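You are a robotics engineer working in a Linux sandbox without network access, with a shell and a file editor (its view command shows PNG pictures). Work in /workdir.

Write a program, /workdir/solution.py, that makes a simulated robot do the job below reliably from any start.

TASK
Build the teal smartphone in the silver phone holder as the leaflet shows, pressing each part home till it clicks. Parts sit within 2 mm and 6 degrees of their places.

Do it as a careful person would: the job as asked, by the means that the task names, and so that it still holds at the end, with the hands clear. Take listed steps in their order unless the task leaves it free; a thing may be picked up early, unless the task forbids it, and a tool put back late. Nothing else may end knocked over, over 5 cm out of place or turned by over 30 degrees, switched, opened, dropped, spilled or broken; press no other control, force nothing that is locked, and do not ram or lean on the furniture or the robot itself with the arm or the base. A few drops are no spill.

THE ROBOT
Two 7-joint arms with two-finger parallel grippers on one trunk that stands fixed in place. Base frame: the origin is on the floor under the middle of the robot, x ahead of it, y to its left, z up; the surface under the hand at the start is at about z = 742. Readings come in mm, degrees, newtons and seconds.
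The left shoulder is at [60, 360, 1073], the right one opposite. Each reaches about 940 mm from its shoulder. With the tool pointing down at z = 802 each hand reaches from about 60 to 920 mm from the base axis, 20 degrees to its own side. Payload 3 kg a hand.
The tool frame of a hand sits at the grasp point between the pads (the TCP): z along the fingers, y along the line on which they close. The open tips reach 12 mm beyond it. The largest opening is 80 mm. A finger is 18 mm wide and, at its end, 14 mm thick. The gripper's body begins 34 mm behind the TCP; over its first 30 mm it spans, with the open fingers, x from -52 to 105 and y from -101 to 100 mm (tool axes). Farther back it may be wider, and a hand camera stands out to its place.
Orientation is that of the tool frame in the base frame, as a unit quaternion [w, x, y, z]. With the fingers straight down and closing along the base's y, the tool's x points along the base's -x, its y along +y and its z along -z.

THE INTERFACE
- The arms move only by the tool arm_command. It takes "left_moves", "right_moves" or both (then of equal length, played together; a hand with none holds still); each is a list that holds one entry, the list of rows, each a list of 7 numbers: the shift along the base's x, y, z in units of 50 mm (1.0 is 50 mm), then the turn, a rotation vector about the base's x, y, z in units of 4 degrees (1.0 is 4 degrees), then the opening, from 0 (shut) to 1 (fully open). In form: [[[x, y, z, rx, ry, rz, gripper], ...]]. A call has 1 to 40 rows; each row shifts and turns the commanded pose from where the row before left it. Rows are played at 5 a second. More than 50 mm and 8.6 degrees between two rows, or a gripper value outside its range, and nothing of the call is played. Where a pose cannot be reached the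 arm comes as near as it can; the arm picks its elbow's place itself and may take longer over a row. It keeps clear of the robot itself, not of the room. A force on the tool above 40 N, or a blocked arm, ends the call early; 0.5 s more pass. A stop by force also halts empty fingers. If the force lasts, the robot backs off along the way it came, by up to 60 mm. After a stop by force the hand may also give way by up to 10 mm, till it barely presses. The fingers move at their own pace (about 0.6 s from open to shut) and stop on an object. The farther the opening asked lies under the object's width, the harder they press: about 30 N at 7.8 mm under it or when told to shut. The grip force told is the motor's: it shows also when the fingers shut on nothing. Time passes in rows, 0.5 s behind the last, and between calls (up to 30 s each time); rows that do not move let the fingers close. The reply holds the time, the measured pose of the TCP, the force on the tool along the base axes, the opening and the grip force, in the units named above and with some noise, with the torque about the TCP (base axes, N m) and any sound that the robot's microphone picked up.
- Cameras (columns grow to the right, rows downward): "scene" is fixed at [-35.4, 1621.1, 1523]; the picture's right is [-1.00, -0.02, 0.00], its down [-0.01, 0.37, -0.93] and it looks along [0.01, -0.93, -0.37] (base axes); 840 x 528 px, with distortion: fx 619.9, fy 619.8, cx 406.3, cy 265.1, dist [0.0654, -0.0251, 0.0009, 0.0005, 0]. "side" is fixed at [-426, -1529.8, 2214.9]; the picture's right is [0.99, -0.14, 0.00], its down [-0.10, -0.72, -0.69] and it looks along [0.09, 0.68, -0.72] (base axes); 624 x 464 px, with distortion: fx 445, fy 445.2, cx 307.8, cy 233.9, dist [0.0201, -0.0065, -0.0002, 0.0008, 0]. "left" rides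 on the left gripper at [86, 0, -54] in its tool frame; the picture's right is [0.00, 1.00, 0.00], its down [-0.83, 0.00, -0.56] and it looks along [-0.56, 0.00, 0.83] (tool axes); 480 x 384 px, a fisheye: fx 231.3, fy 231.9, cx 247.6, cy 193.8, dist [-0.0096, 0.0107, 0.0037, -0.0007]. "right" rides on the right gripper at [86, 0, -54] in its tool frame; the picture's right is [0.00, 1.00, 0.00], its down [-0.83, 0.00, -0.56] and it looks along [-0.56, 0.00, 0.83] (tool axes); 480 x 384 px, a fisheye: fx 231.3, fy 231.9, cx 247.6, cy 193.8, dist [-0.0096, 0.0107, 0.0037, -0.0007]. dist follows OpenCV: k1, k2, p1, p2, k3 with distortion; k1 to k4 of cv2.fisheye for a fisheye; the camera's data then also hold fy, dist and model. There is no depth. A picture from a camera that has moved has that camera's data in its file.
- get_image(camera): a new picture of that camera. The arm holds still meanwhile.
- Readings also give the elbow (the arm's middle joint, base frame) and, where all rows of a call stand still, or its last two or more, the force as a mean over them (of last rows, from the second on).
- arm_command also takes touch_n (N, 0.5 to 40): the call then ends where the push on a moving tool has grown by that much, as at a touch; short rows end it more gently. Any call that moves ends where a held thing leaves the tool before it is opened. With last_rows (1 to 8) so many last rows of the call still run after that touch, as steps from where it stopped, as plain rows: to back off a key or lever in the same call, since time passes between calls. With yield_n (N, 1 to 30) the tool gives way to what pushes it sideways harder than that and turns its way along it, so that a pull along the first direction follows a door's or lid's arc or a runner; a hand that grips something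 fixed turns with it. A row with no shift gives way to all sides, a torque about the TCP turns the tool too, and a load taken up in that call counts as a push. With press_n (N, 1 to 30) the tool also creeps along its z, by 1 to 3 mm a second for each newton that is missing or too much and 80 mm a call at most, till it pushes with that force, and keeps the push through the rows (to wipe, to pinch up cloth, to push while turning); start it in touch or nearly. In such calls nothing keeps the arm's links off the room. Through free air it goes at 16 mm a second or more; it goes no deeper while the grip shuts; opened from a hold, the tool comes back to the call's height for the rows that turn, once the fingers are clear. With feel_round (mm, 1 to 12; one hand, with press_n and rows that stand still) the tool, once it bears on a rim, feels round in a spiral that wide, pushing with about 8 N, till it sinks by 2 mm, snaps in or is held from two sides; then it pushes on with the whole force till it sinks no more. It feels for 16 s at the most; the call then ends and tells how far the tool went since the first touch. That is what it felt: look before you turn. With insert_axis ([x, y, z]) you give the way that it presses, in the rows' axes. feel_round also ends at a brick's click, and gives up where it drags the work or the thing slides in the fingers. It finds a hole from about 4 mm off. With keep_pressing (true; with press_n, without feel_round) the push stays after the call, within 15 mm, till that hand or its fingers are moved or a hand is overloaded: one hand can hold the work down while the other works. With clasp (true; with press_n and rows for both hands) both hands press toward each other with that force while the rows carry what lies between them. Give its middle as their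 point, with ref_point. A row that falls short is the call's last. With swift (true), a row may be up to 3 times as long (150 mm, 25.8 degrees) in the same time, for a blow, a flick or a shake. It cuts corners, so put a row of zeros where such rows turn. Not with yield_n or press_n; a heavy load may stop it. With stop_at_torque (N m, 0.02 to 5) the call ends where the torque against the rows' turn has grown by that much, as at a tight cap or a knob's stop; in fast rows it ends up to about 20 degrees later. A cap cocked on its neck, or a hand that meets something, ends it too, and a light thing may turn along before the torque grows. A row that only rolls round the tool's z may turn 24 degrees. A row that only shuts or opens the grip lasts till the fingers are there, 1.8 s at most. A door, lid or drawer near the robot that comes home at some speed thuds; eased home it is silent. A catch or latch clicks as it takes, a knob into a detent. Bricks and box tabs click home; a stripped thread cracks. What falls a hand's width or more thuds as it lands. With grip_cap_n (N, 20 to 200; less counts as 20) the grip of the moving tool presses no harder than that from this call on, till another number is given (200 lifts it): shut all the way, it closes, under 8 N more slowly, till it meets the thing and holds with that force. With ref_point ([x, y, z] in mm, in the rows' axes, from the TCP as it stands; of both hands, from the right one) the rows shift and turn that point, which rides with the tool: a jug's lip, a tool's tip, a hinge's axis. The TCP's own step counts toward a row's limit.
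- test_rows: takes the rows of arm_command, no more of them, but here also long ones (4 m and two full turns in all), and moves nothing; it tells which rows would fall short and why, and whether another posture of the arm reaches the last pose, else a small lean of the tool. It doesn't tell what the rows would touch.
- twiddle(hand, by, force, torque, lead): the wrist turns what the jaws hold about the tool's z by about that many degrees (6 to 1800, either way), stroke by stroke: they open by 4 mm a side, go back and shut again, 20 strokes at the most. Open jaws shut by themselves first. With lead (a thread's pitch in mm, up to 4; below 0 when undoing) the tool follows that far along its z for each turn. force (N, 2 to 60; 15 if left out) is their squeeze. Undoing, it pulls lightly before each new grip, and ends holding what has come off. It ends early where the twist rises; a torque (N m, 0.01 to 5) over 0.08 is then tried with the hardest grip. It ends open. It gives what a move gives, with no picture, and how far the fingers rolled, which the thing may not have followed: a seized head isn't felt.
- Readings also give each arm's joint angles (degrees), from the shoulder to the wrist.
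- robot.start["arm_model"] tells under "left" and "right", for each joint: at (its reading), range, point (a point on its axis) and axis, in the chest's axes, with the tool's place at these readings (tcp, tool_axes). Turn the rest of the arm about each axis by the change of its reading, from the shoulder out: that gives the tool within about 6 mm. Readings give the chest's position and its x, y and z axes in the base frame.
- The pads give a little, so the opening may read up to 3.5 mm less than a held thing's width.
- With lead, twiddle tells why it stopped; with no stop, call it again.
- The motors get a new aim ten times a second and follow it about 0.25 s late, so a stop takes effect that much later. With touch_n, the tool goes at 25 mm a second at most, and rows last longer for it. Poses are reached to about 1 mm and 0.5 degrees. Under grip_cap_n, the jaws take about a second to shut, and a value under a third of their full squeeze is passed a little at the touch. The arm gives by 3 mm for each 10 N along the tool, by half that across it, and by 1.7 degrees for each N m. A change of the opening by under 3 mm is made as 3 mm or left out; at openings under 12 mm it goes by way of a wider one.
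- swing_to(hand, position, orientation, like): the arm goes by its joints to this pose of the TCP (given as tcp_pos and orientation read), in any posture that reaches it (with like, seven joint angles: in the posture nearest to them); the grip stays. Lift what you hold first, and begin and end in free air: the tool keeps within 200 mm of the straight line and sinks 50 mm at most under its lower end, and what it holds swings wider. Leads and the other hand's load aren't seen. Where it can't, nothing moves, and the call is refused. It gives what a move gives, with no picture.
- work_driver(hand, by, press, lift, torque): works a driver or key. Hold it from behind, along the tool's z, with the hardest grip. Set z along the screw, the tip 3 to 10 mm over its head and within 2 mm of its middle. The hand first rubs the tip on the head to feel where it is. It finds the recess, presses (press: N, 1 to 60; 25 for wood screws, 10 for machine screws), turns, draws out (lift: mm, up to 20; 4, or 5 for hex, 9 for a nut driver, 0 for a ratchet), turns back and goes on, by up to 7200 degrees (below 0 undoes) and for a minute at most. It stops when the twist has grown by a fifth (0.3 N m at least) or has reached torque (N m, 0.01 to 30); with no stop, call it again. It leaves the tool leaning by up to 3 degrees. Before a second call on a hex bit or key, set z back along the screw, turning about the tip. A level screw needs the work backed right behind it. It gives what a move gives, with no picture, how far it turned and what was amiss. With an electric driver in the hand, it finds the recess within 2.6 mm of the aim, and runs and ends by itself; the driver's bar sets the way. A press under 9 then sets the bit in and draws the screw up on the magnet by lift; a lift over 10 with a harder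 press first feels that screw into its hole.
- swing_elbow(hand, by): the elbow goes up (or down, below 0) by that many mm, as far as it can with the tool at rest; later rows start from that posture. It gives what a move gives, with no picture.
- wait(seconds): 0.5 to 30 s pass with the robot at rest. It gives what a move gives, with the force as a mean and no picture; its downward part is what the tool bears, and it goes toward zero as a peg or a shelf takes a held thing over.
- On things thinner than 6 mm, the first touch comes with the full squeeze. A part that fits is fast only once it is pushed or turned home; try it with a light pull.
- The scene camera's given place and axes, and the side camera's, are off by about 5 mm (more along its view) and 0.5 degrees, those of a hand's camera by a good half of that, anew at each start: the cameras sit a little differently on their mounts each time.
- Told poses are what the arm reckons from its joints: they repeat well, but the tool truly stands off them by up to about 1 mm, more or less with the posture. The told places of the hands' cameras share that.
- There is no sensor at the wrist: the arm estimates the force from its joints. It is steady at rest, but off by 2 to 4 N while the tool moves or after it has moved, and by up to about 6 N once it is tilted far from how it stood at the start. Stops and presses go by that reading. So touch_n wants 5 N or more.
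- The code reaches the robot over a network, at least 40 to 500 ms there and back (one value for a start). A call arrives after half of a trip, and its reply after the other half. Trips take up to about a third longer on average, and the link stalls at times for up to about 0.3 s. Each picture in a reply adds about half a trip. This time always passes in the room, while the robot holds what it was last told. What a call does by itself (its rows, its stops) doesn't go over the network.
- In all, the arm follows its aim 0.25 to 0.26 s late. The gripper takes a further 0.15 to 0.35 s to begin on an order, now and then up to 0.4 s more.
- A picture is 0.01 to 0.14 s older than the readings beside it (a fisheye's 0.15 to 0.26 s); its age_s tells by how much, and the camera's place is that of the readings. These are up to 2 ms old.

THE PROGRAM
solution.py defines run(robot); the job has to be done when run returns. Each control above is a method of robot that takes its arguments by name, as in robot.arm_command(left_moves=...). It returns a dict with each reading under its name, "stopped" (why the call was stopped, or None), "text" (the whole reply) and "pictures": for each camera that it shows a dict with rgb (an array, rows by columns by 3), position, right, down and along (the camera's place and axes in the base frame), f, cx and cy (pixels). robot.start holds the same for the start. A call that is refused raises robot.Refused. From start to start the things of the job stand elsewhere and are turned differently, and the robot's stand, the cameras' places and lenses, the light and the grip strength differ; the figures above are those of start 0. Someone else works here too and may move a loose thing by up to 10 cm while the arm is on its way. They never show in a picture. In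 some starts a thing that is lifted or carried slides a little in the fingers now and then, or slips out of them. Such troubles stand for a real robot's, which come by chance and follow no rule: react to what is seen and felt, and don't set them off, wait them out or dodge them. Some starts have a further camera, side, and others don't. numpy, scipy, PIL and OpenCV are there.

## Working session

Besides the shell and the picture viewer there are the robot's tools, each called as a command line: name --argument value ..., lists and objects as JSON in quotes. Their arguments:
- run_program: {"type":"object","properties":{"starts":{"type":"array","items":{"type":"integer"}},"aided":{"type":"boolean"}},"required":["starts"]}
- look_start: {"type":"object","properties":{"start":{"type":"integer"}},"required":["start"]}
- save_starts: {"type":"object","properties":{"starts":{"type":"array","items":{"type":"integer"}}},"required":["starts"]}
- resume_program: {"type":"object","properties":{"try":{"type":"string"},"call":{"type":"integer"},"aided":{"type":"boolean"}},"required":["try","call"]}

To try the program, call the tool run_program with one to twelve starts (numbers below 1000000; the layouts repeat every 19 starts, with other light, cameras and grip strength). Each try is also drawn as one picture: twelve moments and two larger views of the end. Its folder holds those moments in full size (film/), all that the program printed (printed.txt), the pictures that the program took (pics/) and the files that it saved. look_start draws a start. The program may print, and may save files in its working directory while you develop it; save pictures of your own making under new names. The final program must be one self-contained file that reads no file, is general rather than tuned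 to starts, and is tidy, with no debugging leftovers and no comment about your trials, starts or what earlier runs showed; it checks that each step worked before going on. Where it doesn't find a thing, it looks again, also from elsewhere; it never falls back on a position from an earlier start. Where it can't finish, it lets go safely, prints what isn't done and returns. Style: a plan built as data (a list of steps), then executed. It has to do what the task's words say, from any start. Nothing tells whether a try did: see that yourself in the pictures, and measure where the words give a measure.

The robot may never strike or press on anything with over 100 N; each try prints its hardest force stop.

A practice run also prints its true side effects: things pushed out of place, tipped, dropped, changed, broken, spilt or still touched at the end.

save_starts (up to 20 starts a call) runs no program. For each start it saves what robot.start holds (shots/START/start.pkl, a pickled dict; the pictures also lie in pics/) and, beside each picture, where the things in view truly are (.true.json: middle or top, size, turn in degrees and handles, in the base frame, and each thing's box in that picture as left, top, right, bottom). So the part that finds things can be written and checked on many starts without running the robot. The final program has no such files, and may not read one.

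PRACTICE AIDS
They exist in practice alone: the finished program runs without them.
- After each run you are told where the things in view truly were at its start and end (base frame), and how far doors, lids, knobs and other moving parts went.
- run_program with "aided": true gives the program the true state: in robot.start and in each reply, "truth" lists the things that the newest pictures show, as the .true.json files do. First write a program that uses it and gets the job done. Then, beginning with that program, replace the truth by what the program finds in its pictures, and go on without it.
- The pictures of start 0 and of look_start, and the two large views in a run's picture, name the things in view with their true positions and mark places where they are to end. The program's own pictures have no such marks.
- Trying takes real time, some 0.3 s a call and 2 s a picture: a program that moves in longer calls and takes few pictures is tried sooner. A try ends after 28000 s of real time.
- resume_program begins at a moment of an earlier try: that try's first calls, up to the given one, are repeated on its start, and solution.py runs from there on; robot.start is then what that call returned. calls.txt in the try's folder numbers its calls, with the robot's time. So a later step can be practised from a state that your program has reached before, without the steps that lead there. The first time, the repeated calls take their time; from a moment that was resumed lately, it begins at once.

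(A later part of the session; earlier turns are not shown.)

```bash
cd /workdir; cat dev/src/h_builder.py dev/tail_log.py
```

```text
# ---------------------------------------------------------------- doing the job

ROUNDS_A_STEP = 14
LIGHT_PRESS, FIRM_PRESS, BRACED_PRESS = 8.0, 30.0, 37.0


class Builder:
    """Carries out the plan's steps with whichever hand suits, one hand at a time."""

    def __init__(self, robot):
        self.sounds = Counter()
        self.hands = [Hand(robot, name, self.sounds) for name in ("left", "right")]
        self.bench, self.planner, self.hand = None, None, None

    # Moving

    def use(self, hand):
        if hand is not self.hand:
            self.park()
        self.hand = hand

    def park(self):
        if self.hand:
            self.travel(pose(400, self.hand.side * 480, SURVEY + 60))
        self.hand = None

    def travel(self, target, opening=None):
        self.hand.move(*self.planner.way(self.hand, target), opening=opening)
        if target[2, 3] < HOVER:
            self.hand.move(target, stride=10, touch_n=SAFE_TOUCH)
        else:
            self.hand.move(target, still=1)

    def rise(self):
        self.hand.move(at_height(self.hand.aim, max(HOVER, self.hand.pose[2, 3])), stride=12)

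    def look_from(self, station):
        self.travel(self.planner.station(self.hand, station), FULL_OPENING)
        return self.hand.look()

    # Getting to know the bench

    def overview(self):
        """Finds the holder and the leaflet from high up."""
        views = []
        for hand in self.hands:
            hand.move(at_height(hand.aim, max(OVERVIEW, hand.aim[2, 3])), opening=FULL_OPENING)
        for stations in (((450, 200), (620, 200)), ((540, 320), (680, 320), (540, 150))):
            for hand in self.hands:
                own = []
                for x, y in stations:
                    hand.move(pose(x, hand.side * y, OVERVIEW), still=2)
                    own.append(hand.look())
                tint = mat_tint(own)
                hand.tint = hand.tint * tint
                for view in own:
                    view.rgb *= tint
                views += own
            holder = find_holder(views)
            if holder.merit > LEAST_MERIT:
                holder = Thing(HOLDER, holder.pose)
                return Bench(holder, Thing(LEAFLET, find_leaflet(views, holder).pose))
        raise Setback("the holder was not found")

    def calibrate_camera(self):
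        """Looks at the holder from all sides to learn how the hand's camera truly sits."""
        hand, (x, y) = self.hand, self.bench.holder.pose[:2, 3]
        stations = ((130, 135), (85, 135), (85, 55), (85, -35), (85, -125), (130, -125))
        views = [self.look_from(hand.posed(x, y, TABLE + height, wrist)) for height, wrist in stations]
        hand.correction, self.bench.holder.pose = calibrate(views, self.bench.holder)

    def survey(self, spots):
        """Views of the table from above those spots, each taken by the nearer hand."""
        views = []
        for hand in sorted(self.hands, key=lambda one: one is not self.hand):
            for spot in spots:
                if hand is min(self.hands, key=lambda one: one.stretch(pose(*spot))):
                    self.use(hand)
                    views.append(self.look_from(pose(*spot, SURVEY)).without([self.bench.leaflet], 4))
        return views

    def survey_all(self):
        rows = [[(x, y) for x in (-130, 20, 160)[::(-1) ** row]] for row, y in enumerate(range(-360, 361, 180))]
        return self.survey(self.bench.holder.pose[:2, 3] + np.concatenate(rows))

    def touch_mat(self):
        """Learns at which of its readings the fingertips meet the mat."""
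        self.hand.set_fingers(0)
        spot = self.planner.free_spot(self.hands, self.hand, self.bench.holder.pose)
        self.travel(raised(spot, 8))
        height = self.hand.sink(raised(spot, -6)) - 6
        self.rise()
        self.hand.datum += np.clip(height, -2, 2)

    def prepare(self):
        self.bench = self.overview()
        self.planner = Planner(self.bench)
        for self.hand in self.hands:
            self.park()
        for hand in self.hands:
            self.use(hand)
            self.calibrate_camera()
        views = self.survey_all()
        chart = self.bench.chart(views, TABLE + 9, 2.5)
        self.bench.mat = chart.mat()
        for part in LARGE_PARTS:
            self.bench.seek(views, chart, part)
        self.bench.gather(views)
        for hand in self.hands:
            self.use(hand)
            self.touch_mat()

    # Finding a part

    def examine(self, thing, step=None):
        """Looks at a loose thing from close by, with the hand that can best bring it to the step's seat,
        or else with the nearer one. Tells whether it is there."""
        def effort(hand):
            grip = self.planner.seating_grip(hand, thing, step) if step else None
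            return cost_of(grip) - 1.5 * (hand is self.hand), hand.stretch(thing.pose)

        self.use(min(self.hands, key=effort))
        return self.bench.measure([self.look_from(station) for station in self.planner.close_stations(self.hand, thing)], thing)

    def search(self, part, around):
        """Looks for a part round the place where it was last seen, or else everywhere."""
        if around is None:
            views = self.survey_all()
        else:
            views = self.survey(around[:2, 3] + [(-20, -70), (-20, 70), (90, 0)])
        if part.small:
            self.bench.gather(views)
        else:
            self.bench.seek(views, self.bench.chart(views, TABLE + 9, 2.5), part)

    def locate(self, step):
        """The step's part as it lies now, measured from close by."""
        for _ in range(12):
            thing = self.bench.likeliest(step.part)
            if thing is None:
                self.search(step.part, None)
            elif not self.examine(thing, step if thing.part is step.part else None):
                self.search(step.part, thing.pose)
            elif thing.part is step.part:
                return thing
        raise Setback("it was not found")

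    # Handling a part

    def pick(self, thing, grip):
        hand, target = self.hand, thing.pose @ grip.hold
        above = raised(target, thing.part.handle.top - grip.hold[2, 3] + 2.5)
        self.travel(raised(above, 3), grip.opening)
        hand.settle(above)
        if thing.pose[2, 3] == TABLE:
            tips = apply(target, finger_points(grip.opening))[:, 2].min() - TABLE
            excess = hand.sink(raised(target, -tips - 4)) - 4
            if excess > 2.2:
                raise Setback("a finger landed on something")
            hand.settle(raised(target, excess))
        elif hand.sink(target) > 1:
            raise Setback("a finger landed on something")
        hand.set_fingers(0)
        if not -3.5 - grip.play < hand.width - grip.width < 0.8:
            hand.set_fingers(grip.opening)
            raise Setback("the fingers did not close on it squarely")
        hand.load, hand.grip = thing, grip
        self.rise()

    def release(self):
        hand = self.hand
        hand.load.pose = hand.pose @ inverse(hand.grip.hold)
        hand.set_fingers(max(hand.grip.width + RELEASE, NARROWEST))
        hand.load = None
        self.rise()

    def put_down(self):
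        hand, thing = self.hand, self.hand.load
        spot = self.planner.free_spot(self.hands, hand, hand.pose, hand.grip.hold)
        self.travel(raised(spot, 8))
        hand.sink(raised(spot, -4))
        self.release()
        thing.pose = at_height(levelled(thing.pose), TABLE)

    def set_aside(self, thing):
        grip = self.planner.any_grip(self.hand, thing)
        if grip is None:
            raise Setback(f"there is no way to grip the {thing.part.name}")
        self.pick(thing, grip)
        self.put_down()

    def check_hold(self):
        """Looks at the phone and at how the load sits between the fingers."""
        hand, part = self.hand, self.hand.load.part
        view, held = hand.look(), Thing(part, hand.pose @ inverse(hand.grip.hold))
        self.bench.sight_phone([view], held)
        slack = (1.5, 1.5, FIXED, FIXED, FIXED, FIXED) if part.small else (2, 2, FIXED, FIXED, FIXED, 2)
        found = fit([view], [held], slack, self.bench.backdrop(hand.load))
        if apart(found.pose, held.pose) > 3:
            raise Setback("it slid in the fingers")
        hand.grip = hand.grip._replace(hold=inverse(found.pose) @ hand.pose)

    def lay(self, step):
        """Carries the load to its seat and lets go of it there."""
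        def target():
            return raised(self.bench.seat(step), PROUD * step.snaps) @ hand.grip.landing @ hand.grip.hold

        hand = self.hand
        beside = [at_height(target(), HOVER) @ pose(y=side * 60 * (not step.part.small)) for side in (-1, 1)]
        self.travel(self.planner.station(hand, min(beside, key=hand.stretch)))
        self.check_hold()
        self.travel(raised(target(), 9))
        hand.settle(raised(target(), 5), 0.15)
        hand.sink(target())
        self.release()

    def press(self, step, thing):
        """Presses the part down on its seat. Tells whether it went home."""
        def snaps():
            return self.sounds["snap"] - self.sounds["pop"]

        hand, before = self.hand, snaps()
        target, opening = self.planner.press_pose(hand, step, thing)
        self.travel(raised(target, 7), opening)
        hand.settle(raised(target, 3.5), 0.5)
        force = BRACED_PRESS if step.brace else FIRM_PRESS if step.snaps else LIGHT_PRESS
        height = hand.sink(raised(target, -3), force, lambda: snaps() > before) - 3
        self.rise()
        return snaps() > before if step.snaps else abs(height) < 1.2

    def free_hand(self):
        """After a setback: puts down what the hand still holds, or notes where it was lost."""
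        hand = self.hand
        if hand is None:
            return
        if hand.load:
            hand.set_fingers(0)
        if hand.load and hand.width < 2:
            below = levelled(hand.pose @ inverse(hand.grip.hold))
            hand.load.pose = resting(hand.load.part, below, self.bench.backdrop(hand.load))
            hand.load = None
        if hand.pose[2, 3] < HOVER - 2:
            self.rise()
        if hand.load:
            self.put_down()

    def advance(self, step, may_press):
        """Does the next thing that the step needs. Tells whether the part is home, or None if it was only moved."""
        bench, thing = self.bench, self.locate(step)
        if may_press and bench.offset(step, thing) < IN_PLACE:
            home = self.press(step, thing)
            if home:
                bench.loose.remove(thing)
                bench.built.append(Thing(step.part, bench.seat(step)))
            return home
        obstacles = bench.lying_on(thing, None) + bench.lying_on(bench.holder, thing)
        if obstacles:
            if self.examine(obstacles[0]):
                self.set_aside(obstacles[0])
            return None
        lies_flat = tilt_of(thing.pose) < 4 and bench.inside_mat(thing.pose[:3, 3]) > 8
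        grip = self.planner.seating_grip(self.hand, thing, step) if lies_flat else None
        if grip is None:
            self.set_aside(thing)
        else:
            self.pick(thing, grip)
            self.lay(step)
        return None

    def do(self, step):
        home = None
        for _ in range(ROUNDS_A_STEP):
            try:
                self.free_hand()
                home = self.advance(step, may_press=home is None)
            except Setback as setback:
                print(f"{step.part.name}: {setback}; trying again")
            if home:
                return
        raise Setback(f"the {step.part.name} did not go home")

    def finish(self):
        self.free_hand()
        self.park()


def run(robot):
    builder, steps = Builder(robot), build_plan()
    try:
        builder.prepare()
        while steps:
            builder.do(steps[0])
            steps.pop(0)
    except (Setback, robot.Refused) as trouble:
        print(f"Giving up: {trouble}")
    builder.finish()
    print("Not fitted: " + ", ".join(step.part.name for step in steps) if steps else "The phone is built.")


import pickle,time,traceback; np.set_printoptions(suppress=True,linewidth=220)
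EXTRA=True; LOG=[]; EV=[]; STATE={}; T0=time.time()
def sh(T): return np.r_[T[:3,3],yaw_of(T),tilt_of(T)].round(1).tolist()
def ev(*a): EV.append('%d '%len(LOG)+' '.join(str(x) for x in a))
def wrap(cls,name,after,before=None):
    f=getattr(cls,name)
    def g(self,*a,**k):
        b=before(self,*a,**k) if before else None
        try: r=f(self,*a,**k)
        except Setback as e: ev('  !',name,e); raise
        after(self,r,b,*a,**k); return r
    setattr(cls,name,g)
def snap_bench():
    b=STATE['b'].bench
    return b and dict(holder=b.holder.pose,leaflet=b.leaflet.pose,mat=b.mat,built=[(t.part.name,t.pose) for t in b.built],loose=[(t.part.name,t.pose,{p.name:tuple(m) for p,m in t.merits.items()}) for t in b.loose])
def _look(self):
    reply=self.robot.get_image(camera=self.name); self.listen(reply); c=dict(reply['pictures'][self.name])
    c['rgb']=cv2.imencode('.png',c['rgb'])[1]
    c.update(hand=self.name,H=self.pose,w=self.width,truth=reply.get('truth'),X=self.correction,tint=self.tint,bench=snap_bench(),step=STATE.get('step'),
             tag=traceback.extract_stack(limit=5)[-2].name+'/'+'/'.join(f.name for f in traceback.extract_stack(limit=5)[:-2]),load=self.load and (self.load.part.name,self.grip.hold,self.grip.landing),datum=self.datum)
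    LOG.append(c); return View(reply['pictures'][self.name],self.pose,self.width,self.correction,self.tint)
Hand.look=_look
_read=Hand.read
def _rd(self,reply):
    _read(self,reply); STATE['clock']=reply.get('clock'); STATE['n']=STATE.get('n',0)+1
    if 'trace' in STATE: STATE['trace'].append((self.pose[2,3],self.force.copy(),reply.get('heard'),self.pose[:2,3]))
    elif reply.get('heard'): ev('  heard',reply['heard'])
Hand.read=_rd
def _sb(self,target,*a,**k): STATE['trace']=[]; return self.force.copy()
def _sa(self,r,f0,target,*a,**k):
    t=STATE.pop('trace'); ev('   sink',' '.join('%.1f/%.0f%s'%(z-target[2,3],F[2]-f0[2],h or '') for z,F,h,_ in t[-9:]),'xy',(self.pose-target)[:2,3].round(1),'F',(self.force-f0)[:2].round(0))
wrap(Hand,'sink',_sa,_sb)
_judged=judged
def judged(*a,**k):
    r=_judged(*a,**k); STATE['j']=(STATE.get('j',[])+[round(r.merit,2)])[-3:]; return r
def _ma(self,r,b,views,thing):
    st=STATE['stepobj']; rel=inverse(self.seat(st))@thing.pose
    tr=[t for t in (LOG[-1]['truth'] or []) if t['name'].endswith(thing.part.name)]
    tr=min(tr,key=lambda t:np.hypot(*(t['centre'][:2]-thing.pose[:2,3]))) if tr else None
    ev('  measure',STATE['b'].hand.name,b,'>',thing.part.name,r,STATE.get('jm'),sh(thing.pose) if apart(rel,np.eye(4))>8 else ('SEAT',sh(rel),'off %.2f'%self.offset(st,thing)),tr and (tr['centre'][:2],tr['foot_top_z'][0],tr['yaw'],tr['tilt']) or '')
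wrap(Bench,'measure',_ma,lambda s,v,t:t.part.name[:6])
def _gb(s,*a,**k): STATE['jm']=STATE.get('j'); return len(s.loose)
wrap(Bench,'gather',lambda s,r,n,*a,**k: len(s.loose)>n and ev('  gather',[(t.part.name[:6],*t.pose[:2,3].round().tolist(),round(float(t.merits[t.part].merit),2)) for t in s.loose[n:]]),_gb)
wrap(Bench,'seek',lambda s,r,n,v,c,p: ev('  seek',p.name,s.loose and sh(s.loose[-1].pose)))
wrap(Bench,'sight_phone',lambda s,r,b,*a: ev('   phone',twist_between(b,s.holder.pose)[[0,1,5]].round(2),s.built and twist_between(s.holder.pose,s.built[0].pose)[[0,1,5]].round(2)),lambda s,*a:s.holder.pose)
wrap(Builder,'pick',lambda s,r,b,t,g: ev('  pick',t.part.name,'cost %.1f'%g.cost,'hold',sh(g.hold),'seatyaw',g.landing is not None and round(yaw_of(g.landing@g.hold)),round(g.width,1),round(g.opening,1),'w',s.hand.width) or (EXTRA and s.hand.look() and None))
wrap(Builder,'check_hold',lambda s,r,b: ev('   hold',twist_between(inverse(b),inverse(s.hand.grip.hold)).round(2)),lambda s:s.hand.grip.hold)
wrap(Builder,'put_down',lambda s,r,b: ev('  put down',sh(s.hand.pose)))
wrap(Builder,'touch_mat',lambda s,r,b: ev('datum',s.hand.name,round(s.hand.datum,2)))
wrap(Builder,'calibrate_camera',lambda s,r,b: ev('cal',s.hand.name,twist_between(np.eye(4),s.hand.correction).round(2),sh(s.bench.holder.pose),sh(s.bench.leaflet.pose)))
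wrap(Planner,'press_pose',lambda s,r,b,h,st,t: ev('  press',sh(inverse(s.bench.seat(st))@r[0]),r[1]))
wrap(Hand,'move',lambda *a,**k:None)
def _db(s,st): STATE['step']=st.part.name; STATE['stepobj']=st; ev('==',st.part.name,'t',STATE['clock'],'real %.0f'%(time.time()-T0),'n',STATE['n']); STATE['k']=len(LOG)
wrap(Builder,'do',lambda s,r,b,st: SUM.append('%s:%d'%(st.part.name[:4],len(LOG)-STATE['k'])),_db); SUM=[]
_init=Builder.__init__
def _in(self,robot): STATE['b']=self; _init(self,robot)
Builder.__init__=_in
_run=run
def run(robot):
    try: _run(robot)
    finally:
        print(' '.join(SUM),dict(STATE['b'].sounds),'t',STATE['clock'],'real %.0f cpu %.0f'%(time.time()-T0,time.process_time()))
        open('events.txt','w').write('\n'.join(EV)+'\n'); pickle.dump(LOG,open('log.pkl','wb'))
```

```bash
cd /workdir; cat dev/src/d_fit.py dev/src/e_search.py
```

```text
# ---------------------------------------------------------------- fitting things to pictures

LENS_FIELD = 1.0
COLOUR_STIFFNESS = 0.3
NOISE_FACTOR = 20
OPPONENTS = np.array([[0.58, 0.58, 0.58], [1.8, -1.8, 0], [1.0, 1.0, -2.0]], np.float32).T

Match = namedtuple("Match", "normal pull score likeness")
Fit = namedtuple("Fit", "pose score likeness normal")


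def finger_corners(opening):
    """The corners of each finger's tip and of its flaring root, in the hand's axes."""
    for side in (-1, 1):
        edges = side * (opening / 2 + np.array([0, 14, 7, 28]))
        yield grid((-9.5, 9.5), edges[:2], (0, 19))
        yield np.r_[grid((-10, 10), edges[1:3], (15,)), grid((-11, 11), edges[2:], (33, 50))]


class View:
    """A hand camera's picture, with the poses of hand and camera and the pixels that show the room."""

    def __init__(self, picture, hand, opening, correction, tint):
        self.rgb = (picture["rgb"] * tint).astype(np.float32)
        self.focal = np.array([picture["f"], picture["fy"]])
        self.centre = np.array([picture["cx"], picture["cy"]])
        self.bend = np.r_[np.asarray(picture["dist"])[::-1], 1.0]
        axes = Rotation.from_matrix(np.transpose([picture["right"], picture["down"], picture["along"]]))
        self.hand, self.camera = hand, rigid(axes.as_matrix(), picture["position"]) @ correction
        pixels = np.indices(self.rgb.shape[:2])[::-1].transpose(1, 2, 0)
        rays = self.rays(pixels) @ hand[:3, :3]
        in_field = np.linalg.norm((pixels - self.centre) / self.focal, axis=2) < LENS_FIELD
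        self.clear = in_field & (rays[..., 0] < -2.05 * rays[..., 2])
        for corners in finger_corners(opening):
            self.clear &= ~self.outline(apply(hand, corners), 3)

    def project(self, points):
        local = (points - self.camera[:3, 3]) @ self.camera[:3, :3]
        off_axis = np.maximum(np.hypot(local[..., 0], local[..., 1]), 1e-9)
        angle = np.arctan2(off_axis, local[..., 2])
        scale = angle * np.polyval(self.bend, np.minimum(angle, 1.5) ** 2) / off_axis
        return local[..., :2] * scale[..., None] * self.focal + self.centre

    def rays(self, pixels):
        flat = (pixels - self.centre) / self.focal
        angle = bent = np.maximum(np.hypot(flat[..., 0], flat[..., 1]), 1e-9)
        for _ in range(3):
            angle = bent / np.polyval(self.bend, angle ** 2)
        local = np.concatenate([flat * (np.sin(angle) / bent)[..., None], np.cos(angle)[..., None]], axis=-1)
        return local @ self.camera[:3, :3].T

    def on_plane(self, pixels, frame, z):
        """Where the pixels' rays meet the plane at height z of a frame."""
        rays, eye = self.rays(pixels), self.camera[:3, 3]
        reach = (z - (eye - frame[:3, 3]) @ frame[:3, 2]) / np.minimum(rays @ frame[:3, 2], -1e-3)
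        return eye + rays * reach[..., None]

    def outline(self, points, margin):
        """Mask of the points' convex hull in the picture."""
        mask = np.zeros(self.rgb.shape[:2], np.uint8)
        hull = cv2.convexHull(np.round(self.project(points)).astype(np.int32))
        cv2.fillPoly(mask, [hull], 1)
        cv2.polylines(mask, [hull], True, 1, 2 * margin)
        return mask > 0

    def without(self, things, margin):
        """The same view with the pixels that show those things ruled out."""
        canvas, _ = paint(things, (), np.array(self.clear.shape[::-1]), self.project, self.camera[:3, 3])
        view = copy.copy(self)
        view.clear = self.clear & (cv2.dilate(canvas, np.ones((2 * margin + 1,) * 2)) == 0)
        return view

    def share_seen(self, points):
        pixels = np.clip(self.project(points).astype(int), -1, self.clear.shape[::-1]) + 1
        return float(np.pad(self.clear, 1)[pixels[:, 1], pixels[:, 0]].mean())


def paint(things, backdrop, size, project, eye):
    """A picture of face numbers, and each number's face: its colour, its facing and whether it is of the things."""
    strokes, faces = [], {("ground", None, False): 0}
    for thing in [*backdrop, *things]:
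        shape, frame = thing.part.shape, thing.pose
        corners = project(apply(frame, shape.points[::3]))
        if (corners.max(axis=0) < -size / 2).any() or (corners.min(axis=0) > 1.5 * size).any():
            continue
        base = frame[2, 3] + (shape.points[:, :2] @ frame[2, :2]).max()
        quarters, own = round((yaw_of(frame) - yaw_of(things[0].pose)) / 90), thing in things
        for height, order, colour, facing, rings in shape.strokes(
                lambda points: project(apply(frame, points)), apply(inverse(frame), eye), size):
            face = colour, None if facing is None else (facing + quarters) % 4, own
            strokes.append((base + height, order, faces.setdefault(face, len(faces)), rings))
    canvas = np.zeros(size[::-1], np.uint8)
    for _, _, number, rings in sorted(strokes, key=lambda stroke: stroke[:2]):
        cv2.fillPoly(canvas, rings, number, cv2.LINE_8, 4)
    return canvas, list(faces)


def usual_colours(faces):
    return np.array([np.multiply(COLOURS[colour], 1.0 if facing is None else SIDE_SHADE)
                     for colour, facing, _ in faces], np.float32)


def coverage(view, things, backdrop, around, margin):
    """The window round some points, the faces that show in it, and each face's share of each pixel."""
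    pixels = view.project(around)
    low = np.maximum(np.floor(pixels.min(axis=0)).astype(int) - margin, 0)
    high = np.minimum(np.ceil(pixels.max(axis=0)).astype(int) + margin, view.clear.shape[::-1])
    width, height = high - low
    if min(width, height) < 2 * margin:
        return None
    fine = 3 if width * height > 10000 else 5
    canvas, faces = paint(things, backdrop, (high - low) * fine,
                          lambda points: (view.project(points) - low + 0.5) * fine - 0.5, view.camera[:3, 3])
    shown = np.bincount(canvas.ravel(), minlength=len(faces)) > 0
    cells = np.add.outer(np.arange(height * fine) // fine * width, np.arange(width * fine) // fine)
    counts = np.bincount((cells * shown.sum() + (np.cumsum(shown) - 1)[canvas]).ravel(), minlength=width * height * shown.sum())
    shares = counts.reshape(height, width, -1).astype(np.float32) / fine ** 2
    return np.s_[low[1]:high[1], low[0]:high[0]], list(itertools.compress(faces, shown)), shares


def smoothed(stack, sigma):
    return cv2.GaussianBlur(stack, (2 * int(2.5 * sigma + 0.5) + 1,) * 2, sigma).reshape(stack.shape) if sigma else stack


def compare(view, things, backdrop=(), soften=0.0, focus=None):
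    """How things agree with a picture, and which twist about the first of them would improve that.

    The pixels near their edges count, or all within the hull of the focus points. The score is the share
    of the picture's detail that is explained when each face may take any colour, so that the light matters
    little; the likeness is that share when each face has its usual colour.
    """
    reach = int(4 + 2 * soften)
    points = np.concatenate([thing.points() for thing in things])
    drawn = coverage(view, things, backdrop, points if focus is None else focus, reach + 2)
    if drawn is None:
        return None
    window, faces, shares = drawn
    own = np.array([face[2] for face in faces])
    body = shares[..., own].sum(axis=2, keepdims=True)
    if focus is None:
        tones = shares @ (own * np.arange(1, len(faces) + 1)).astype(np.float32)
        flat = cv2.morphologyEx(tones, cv2.MORPH_GRADIENT, np.ones((2, 2))) < 0.2
        used = view.clear[window] & (cv2.distanceTransform(flat.astype(np.uint8), cv2.DIST_L2, 3) < reach)
    else:
        used = view.clear[window] & view.outline(focus, 1)[window]
    if used.sum() < 40 or not own.any():
        return None
    blur = float(np.hypot(0.8, soften))
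    basis = smoothed(np.dstack([shares, smoothed(body, 3.0) * (1 - body)]), blur)
    weight, box = used.astype(np.float32)[..., None], (2 * reach + 1,) * 2
    spread = cv2.blur(weight, box)[used][:, None]

    def detail(stack):
        return stack[used] - cv2.blur(stack * weight, box).reshape(stack.shape)[used] / spread

    picture, pattern = detail(smoothed(view.rgb[window], soften)), detail(basis)
    usual = np.r_[usual_colours(faces), [np.multiply(COLOURS["ground"], -0.3)]].astype(np.float32)
    expected, seen = pattern @ usual @ OPPONENTS, picture @ OPPONENTS
    gain = float(np.clip((expected * seen).sum() / ((expected ** 2).sum() + 1), 0.45, 1.8))
    likeness = 1 - float(((seen - gain * expected) ** 2).sum() / ((seen ** 2).sum() + 1))
    trust, ridge = np.ones((len(picture), 1), np.float32), COLOUR_STIFFNESS * np.eye(len(usual))
    for _ in range(2):
        weighted = pattern * trust
        gram = inverse(weighted.T @ pattern + ridge)
        colours = (gram @ (weighted.T @ picture + COLOUR_STIFFNESS * gain * usual)).astype(np.float32)
        error = picture - pattern @ colours
        misfit = (error ** 2).mean(axis=1, keepdims=True)
        trust = 1 / (1 + misfit / (9 * np.median(misfit) + 4))
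    score = 1 - float((error ** 2).sum() / ((picture ** 2).sum() + 1))

    model, frame = basis @ colours, things[0].pose
    moves = np.minimum(8 * smoothed(body, blur), 1)
    slopes = detail(moves * np.dstack([np.gradient(model, axis=1), np.gradient(model, axis=0)]))
    rows, columns = np.nonzero(used)
    depth = 0.7 * apply(inverse(frame), points)[:, 2].max()
    spots = view.on_plane(np.c_[columns + window[1].start, rows + window[0].start], frame, depth)
    here = view.project(spots)
    shifts = np.stack([view.project(spots + 0.1 * axis) - here for axis in np.eye(3)], axis=2) * 10
    turns = np.cross((spots - frame[:3, 3])[:, None], shifts) * np.radians(1)
    flow = np.concatenate([shifts, turns], axis=2).astype(np.float32)
    change = -(slopes[:, :3, None] * flow[:, None, 0] + slopes[:, 3:, None] * flow[:, None, 1])
    absorbed = ((pattern * trust).T @ change.reshape(len(change), -1)).reshape(-1, 3, 6)
    trusted = (change * trust[..., None]).reshape(-1, 6)
    normal = trusted.T @ change.reshape(-1, 6) - sum(absorbed[:, c].T @ gram @ absorbed[:, c] for c in range(3))
    noise = NOISE_FACTOR * (float((trust * misfit).mean()) + 1) * (1 + soften) ** 2
    return Match(normal / noise, trusted.T @ error.ravel() / noise, score, likeness)


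def carried(things, frame):
    """The things moved together, so that the first comes to the frame."""
    motion = frame @ inverse(things[0].pose)
    return [Thing(thing.part, motion @ thing.pose) for thing in things]


def fit(views, things, slack, backdrop=(), softens=(2.0, 1.0, 0.0), expected=None):
    """Refines the pose of things that move together, in all views at once.

    The slack tells how far each of the six freedoms may be from the expected pose, in that pose's axes.
    """
    frame = things[0].pose
    expected = frame if expected is None else expected
    axes = np.kron(np.eye(2), expected[:3, :3])
    prior = axes @ np.diag(1 / np.square(slack)) @ axes.T
    for soften in softens:
        for _ in range(8):
            matches = [match for view in views if (match := compare(view, carried(things, frame), backdrop, soften))]
            if not matches:
                return Fit(things[0].pose, 0.0, 0.0, np.zeros((6, 6)))
            normal = sum(match.normal for match in matches)
            step = np.linalg.solve(normal + prior, sum(match.pull for match in matches) + prior @ twist_between(frame, expected))
            size = np.linalg.norm(step[:3]) + np.radians(np.linalg.norm(step[3:])) * things[0].part.shape.radius
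            frame = nudged(frame, step * min(1.0, (1.5 + 1.5 * soften) / max(size, 1e-9)))
            if size < 0.07 + 0.15 * soften:
                break
    return Fit(frame, float(np.mean([m.score for m in matches])), float(np.mean([m.likeness for m in matches])), normal)


# ---------------------------------------------------------------- searching pictures

TABLE = 742.0
LEAFLET_LEAN = 58.0
MOUNT_PLAY = np.array([3, 3, 3, 0.3, 0.3, 0.3])
FIXED = 0.01
SPECK_STRENGTH = 0.045

Sighting = namedtuple("Sighting", "merit pose")


def merit_of(sighting):
    return sighting.merit


def tones_of(rgb):
    """How colours differ from that of the bare mat, in lightness and two hues."""
    return np.log((rgb + 20) / np.add(COLOURS["ground"], 20)).astype(np.float32) @ OPPONENTS


class Chart:
    """Views put together as seen from straight above, on the plane of a level frame. Rows run along its y."""

    def __init__(self, views, frame, width, length, pixel):
        xs, ys = (np.arange(-size / 2, size / 2, pixel) for size in (width, length))
        self.frame, self.pixel = frame, pixel
        self.spots = apply(frame, grid(xs, ys, [0])).reshape(len(xs), len(ys), 3).transpose(1, 0, 2)
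        total, weights = np.zeros(self.spots.shape, np.float32), np.zeros(self.spots.shape[:2], np.float32)
        for view in views:
            pixels = np.ascontiguousarray(view.project(self.spots), np.float32)
            clear = cv2.remap(view.clear.astype(np.float32), pixels, None, cv2.INTER_LINEAR) > 0.99
            weight = clear * (150 ** 2 / ((self.spots - view.camera[:3, 3]) ** 2).sum(axis=2)) ** 6
            total += cv2.remap(smoothed(view.rgb, 0.3 * (pixel - 1)), pixels, None, cv2.INTER_LINEAR) * weight[..., None]
            weights += weight
        self.seen = weights > 0
        self.tones = tones_of(total / np.maximum(weights, 1e-30)[..., None]) * self.seen[..., None]

    def drawing(self, things, origin, size):
        """The tones that things would have on a piece of the chart, and where they cover it."""
        fine, axes = 3, self.frame[:3, :2]
        canvas, faces = paint(things, (), np.multiply(size, fine), lambda points: ((points - origin) @ axes / self.pixel + 0.5) * fine - 0.5,
                              origin + (0, 0, 1e6))
        rgb = cv2.resize(usual_colours(faces)[canvas], tuple(size), interpolation=cv2.INTER_AREA)
        return tones_of(smoothed(rgb, 0.8)), (canvas[1::fine, 1::fine] > 0).astype(np.float32)

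    def peaks(self, values, least):
        """Rows and columns of the values' local peaks, the highest first."""
        spacing = 2 * int(10 / self.pixel) + 1
        found = np.argwhere((values == cv2.dilate(values, np.ones((spacing, spacing)))) & (values > least) & self.seen)
        return sorted(map(tuple, found), key=lambda peak: -values[peak])

    def sightings(self, part, known):
        """The poses in which the part explains the chart better than the known things alone, the best first."""
        unexplained = ((self.tones - self.drawing(known, self.spots[0, 0], self.seen.shape[::-1])[0]) ** 2).sum(axis=2)
        power, half = (self.tones ** 2).sum(axis=2), int(part.shape.radius / self.pixel) + 5
        corner = -half * self.pixel * self.frame[:3, :2].sum(axis=1)
        yaws, scores = np.arange(0, 360 / part.symmetry, 6), []
        for yaw in yaws:
            pattern, mask = self.drawing([Thing(part, pose(yaw=yaw))], corner, (2 * half + 1,) * 2)
            pattern *= mask[..., None]
            before = cv2.filter2D(unexplained, -1, mask)
            after = (cv2.filter2D(power, -1, mask) + (pattern ** 2).sum()
                     - 2 * sum(cv2.filter2D(self.tones[..., c], -1, pattern[..., c]) for c in range(3)))
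            around = cv2.filter2D(unexplained, -1, cv2.dilate(mask, np.ones((7, 7))) - mask)
            scores.append((before - after) / (before + after + around))
        best, which = np.max(scores, axis=0), np.argmax(scores, axis=0)
        return [Sighting(best[peak], pose(*self.spots[peak], yaws[which[peak]])) for peak in self.peaks(best, 0.05)]

    def specks(self):
        """Spots where something small stands out from all that surrounds it."""
        coded = np.clip(self.tones * (30, 90, 90) + 128, 0, 255).astype(np.uint8)
        contrast = (coded.astype(np.float32) - cv2.medianBlur(coded, 2 * int(22 / self.pixel) + 1)) / 60
        strength = smoothed(np.minimum(np.linalg.norm(contrast, axis=2), 0.5) * self.seen, 3 / self.pixel)
        radius = round(14 / self.pixel)
        ring = cv2.circle(np.zeros((2 * radius + 1,) * 2, np.uint8), (radius, radius), radius, 1)
        return [self.spots[peak] for peak in self.peaks(strength - cv2.dilate(strength, ring), SPECK_STRENGTH)]

    def mat(self):
        """The outline of the largest stretch in the mat's colour."""
        tones = smoothed(self.tones, 1.5)
        bare = self.seen & (np.abs(tones[..., 1:]) < 0.15).all(axis=2) & (tones[..., 0] > -0.9)
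        bare = cv2.morphologyEx(bare.astype(np.uint8), cv2.MORPH_OPEN, np.ones((5, 5)))
        labels = cv2.connectedComponents(bare)[1]
        return cv2.convexHull(self.spots[labels == np.bincount(labels[labels > 0]).argmax(), :2].astype(np.float32))


def best_views(views, thing, count=2):
    """The nearest views that show most of a thing."""
    points = thing.points()[::4]
    ranked = sorted(((view.share_seen(points) ** 2 / np.linalg.norm(view.camera[:3, 3] - thing.pose[:3, 3]), index)
                     for index, view in enumerate(views)), reverse=True)
    return [views[index] for worth, index in ranked[:count] if worth > 0.5 * ranked[0][0]]


def resting(part, frame, supports):
    """The pose in which the part comes to lie when it is lowered from a level frame onto the things and the table."""
    local = part.shape.underside
    tops = np.max([np.full(len(local), TABLE), *(thing.tops(apply(frame, local)) for thing in supports)], axis=0)
    slopes = (-0.7, 0.7)
    z, along_x, along_y = linprog([1, 0, 0], -np.c_[np.ones(len(local)), local[:, :2]], -tops, bounds=[(TABLE, None), slopes, slopes]).x
    return pose(*frame[:2, 3], z, yaw_of(frame)) @ rigid(turn(np.degrees(np.arctan([along_y, -along_x, 0]))))


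def judged(views, things, known, focus, soften=0.0):
    """The first thing's pose, with how well the things explain all pixels in the focus."""
    matches = [match for view in views if (match := compare(view, things, known, soften, focus))]
    return Sighting(float(np.mean([match.score + match.likeness for match in matches] or [0])), things[0].pose)


def lying_pose(views, part, sighted, known):
    """Fits a part sighted at some level: on the table and on the things there, and turned either way round."""
    views = best_views(views, Thing(part, sighted))
    if not views:
        return Sighting(0.0, sighted)
    focus = apply(sighted, part.shape.points * (1.15, 1.15, 0))

    def fitted(start):
        z, tilt = (FIXED, FIXED) if tilt_of(start) < 1 else (2, 4)
        found = fit(views, [Thing(part, start)], (8, 8, z, tilt, tilt, 8), known, softens=(4.0, 2.0, 0.0))
        return judged(views, [Thing(part, found.pose)], known, focus)

    def at_level(z):
        spot = views[0].on_plane(views[0].project(sighted[:3, 3]), np.eye(4), z + 0.7 * part.shape.height)
        return pose(*spot[:2], z, yaw_of(sighted))

    level = resting(part, sighted, known)[2, 3]
    starts = [at_level(TABLE)] + [resting(part, at_level(level), known)] * bool(level > TABLE + 1)
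    best = max(map(fitted, starts), key=merit_of)
    width, length = bounds(part.shape.points[:, :2])[2:]
    turns = [] if part.symmetry > 1 else [90, 180, 270] if 0.7 < width / length < 1.4 else [180]
    return max([best, *(fitted(best.pose @ pose(yaw=yaw)) for yaw in turns)], key=merit_of)


def identify(views, frame):
    """The small thing near a level frame, with the merit and pose of each kind of part that it might be."""
    merits, kinds = {}, SMALL_PARTS
    for _ in range(2):
        focus = apply(frame, np.r_[np.c_[disc(28), np.zeros(20)], np.c_[disc(28), np.full(20, 7)]])
        for part in kinds:
            turned = [Thing(part, pose(*frame[:3, 3], yaw)) for yaw in np.arange(0, 360 / part.symmetry, 30)]
            start = max(turned, key=lambda thing: judged(views, [thing], (), focus, 1.0).merit)
            found = fit(views, [start], (4, 4, FIXED, FIXED, FIXED, 20), softens=(1.5, 0.0))
            seen = np.mean([view.share_seen(apply(found.pose, part.shape.points)) for view in views])
            merits[part] = Sighting(seen * judged(views, [Thing(part, found.pose)], (), focus).merit, found.pose)
        kinds = sorted(merits, key=lambda part: -merits[part].merit)[:4]
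        frame = merits[kinds[0]].pose
    return Thing(kinds[0], frame, merits)


def mat_tint(views):
    """The gains that give the mat, which covers most of the table in front of the robot, its usual colour."""
    chart = Chart(views, pose(560, -50, TABLE), 300, 600, 3)
    ground = np.array(COLOURS["ground"])
    return ground / ((ground + 20) * np.exp(np.median(chart.tones[chart.seen], axis=0) @ inverse(OPPONENTS)) - 20)


def find_holder(views):
    sightings = Chart(views, pose(600, -50, TABLE + 9), 560, 760, 3).sightings(HOLDER, [])[:3]
    fits = [fit(views, [Thing(HOLDER, at_height(sighting.pose, TABLE))], (10, 10, FIXED, FIXED, FIXED, 8)) for sighting in sightings]
    return max([Sighting(0.0, None), *(Sighting(found.score + found.likeness, found.pose) for found in fits)], key=merit_of)


def find_leaflet(views, holder):
    """The leaflet's foot is a long edge from mat to white beyond the top of the holder."""
    edges = []
    for yaw in np.arange(-24, 25, 2):
        chart = Chart(views, holder.pose @ pose(yaw=yaw) @ pose(y=190), 1000, 220, 2.5)
        white = chart.tones @ np.float32([0.5, 0, -0.7])
        step = np.clip(white[4:] - white[:-4], -0.1, 0.3) * chart.seen[4:] * chart.seen[:-4]
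        step *= np.exp(-(chart.tones[:-4] ** 2 @ np.float32([1, 10, 10])))
        strength = cv2.blur(step, (int(420 / chart.pixel), 1), borderType=cv2.BORDER_CONSTANT)
        row, column = np.unravel_index(strength.argmax(), strength.shape)
        edges.append((strength.max(), *chart.spots[row + 2, column], yaw_of(chart.frame) + 90))
    strength, *foot = max(edges)
    return Sighting(strength, pose(*foot) @ rigid(turn([0, -LEAFLET_LEAN, 0])))


def calibrate(views, holder):
    """The correction of a camera's mount with which all its views agree on the holder, and the holder's pose."""
    correction, place = np.eye(4), holder.pose
    for softens in ((4.0, 2.0, 1.0), (1.0, 0.0)):
        sights = []
        for view in views:
            found = fit([view], [Thing(HOLDER, place)], (8, 8, 3, 0.6, 0.6, 3), softens=softens)
            values, vectors = np.linalg.eigh(found.normal)
            root = np.sqrt(np.maximum(values, 0))[:, None] * vectors.T
            sights.append((view.camera, inverse(view.camera) @ found.pose, root))

        def errors(x):
            misses = [root @ twist_between(camera @ nudged(np.eye(4), x[:6]) @ seen, pose(x[6], x[7], TABLE, x[8]))
                      for camera, seen, root in sights]
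            return np.concatenate([*misses, twist_between(np.eye(4), correction @ nudged(np.eye(4), x[:6])) / MOUNT_PLAY])

        best = least_squares(errors, np.r_[np.zeros(6), place[:2, 3], yaw_of(place)], loss="soft_l1", f_scale=2).x
        change, place = nudged(np.eye(4), best[:6]), pose(best[6], best[7], TABLE, best[8])
        correction = correction @ change
        for view in views:
            view.camera = view.camera @ change
    return correction, place
```

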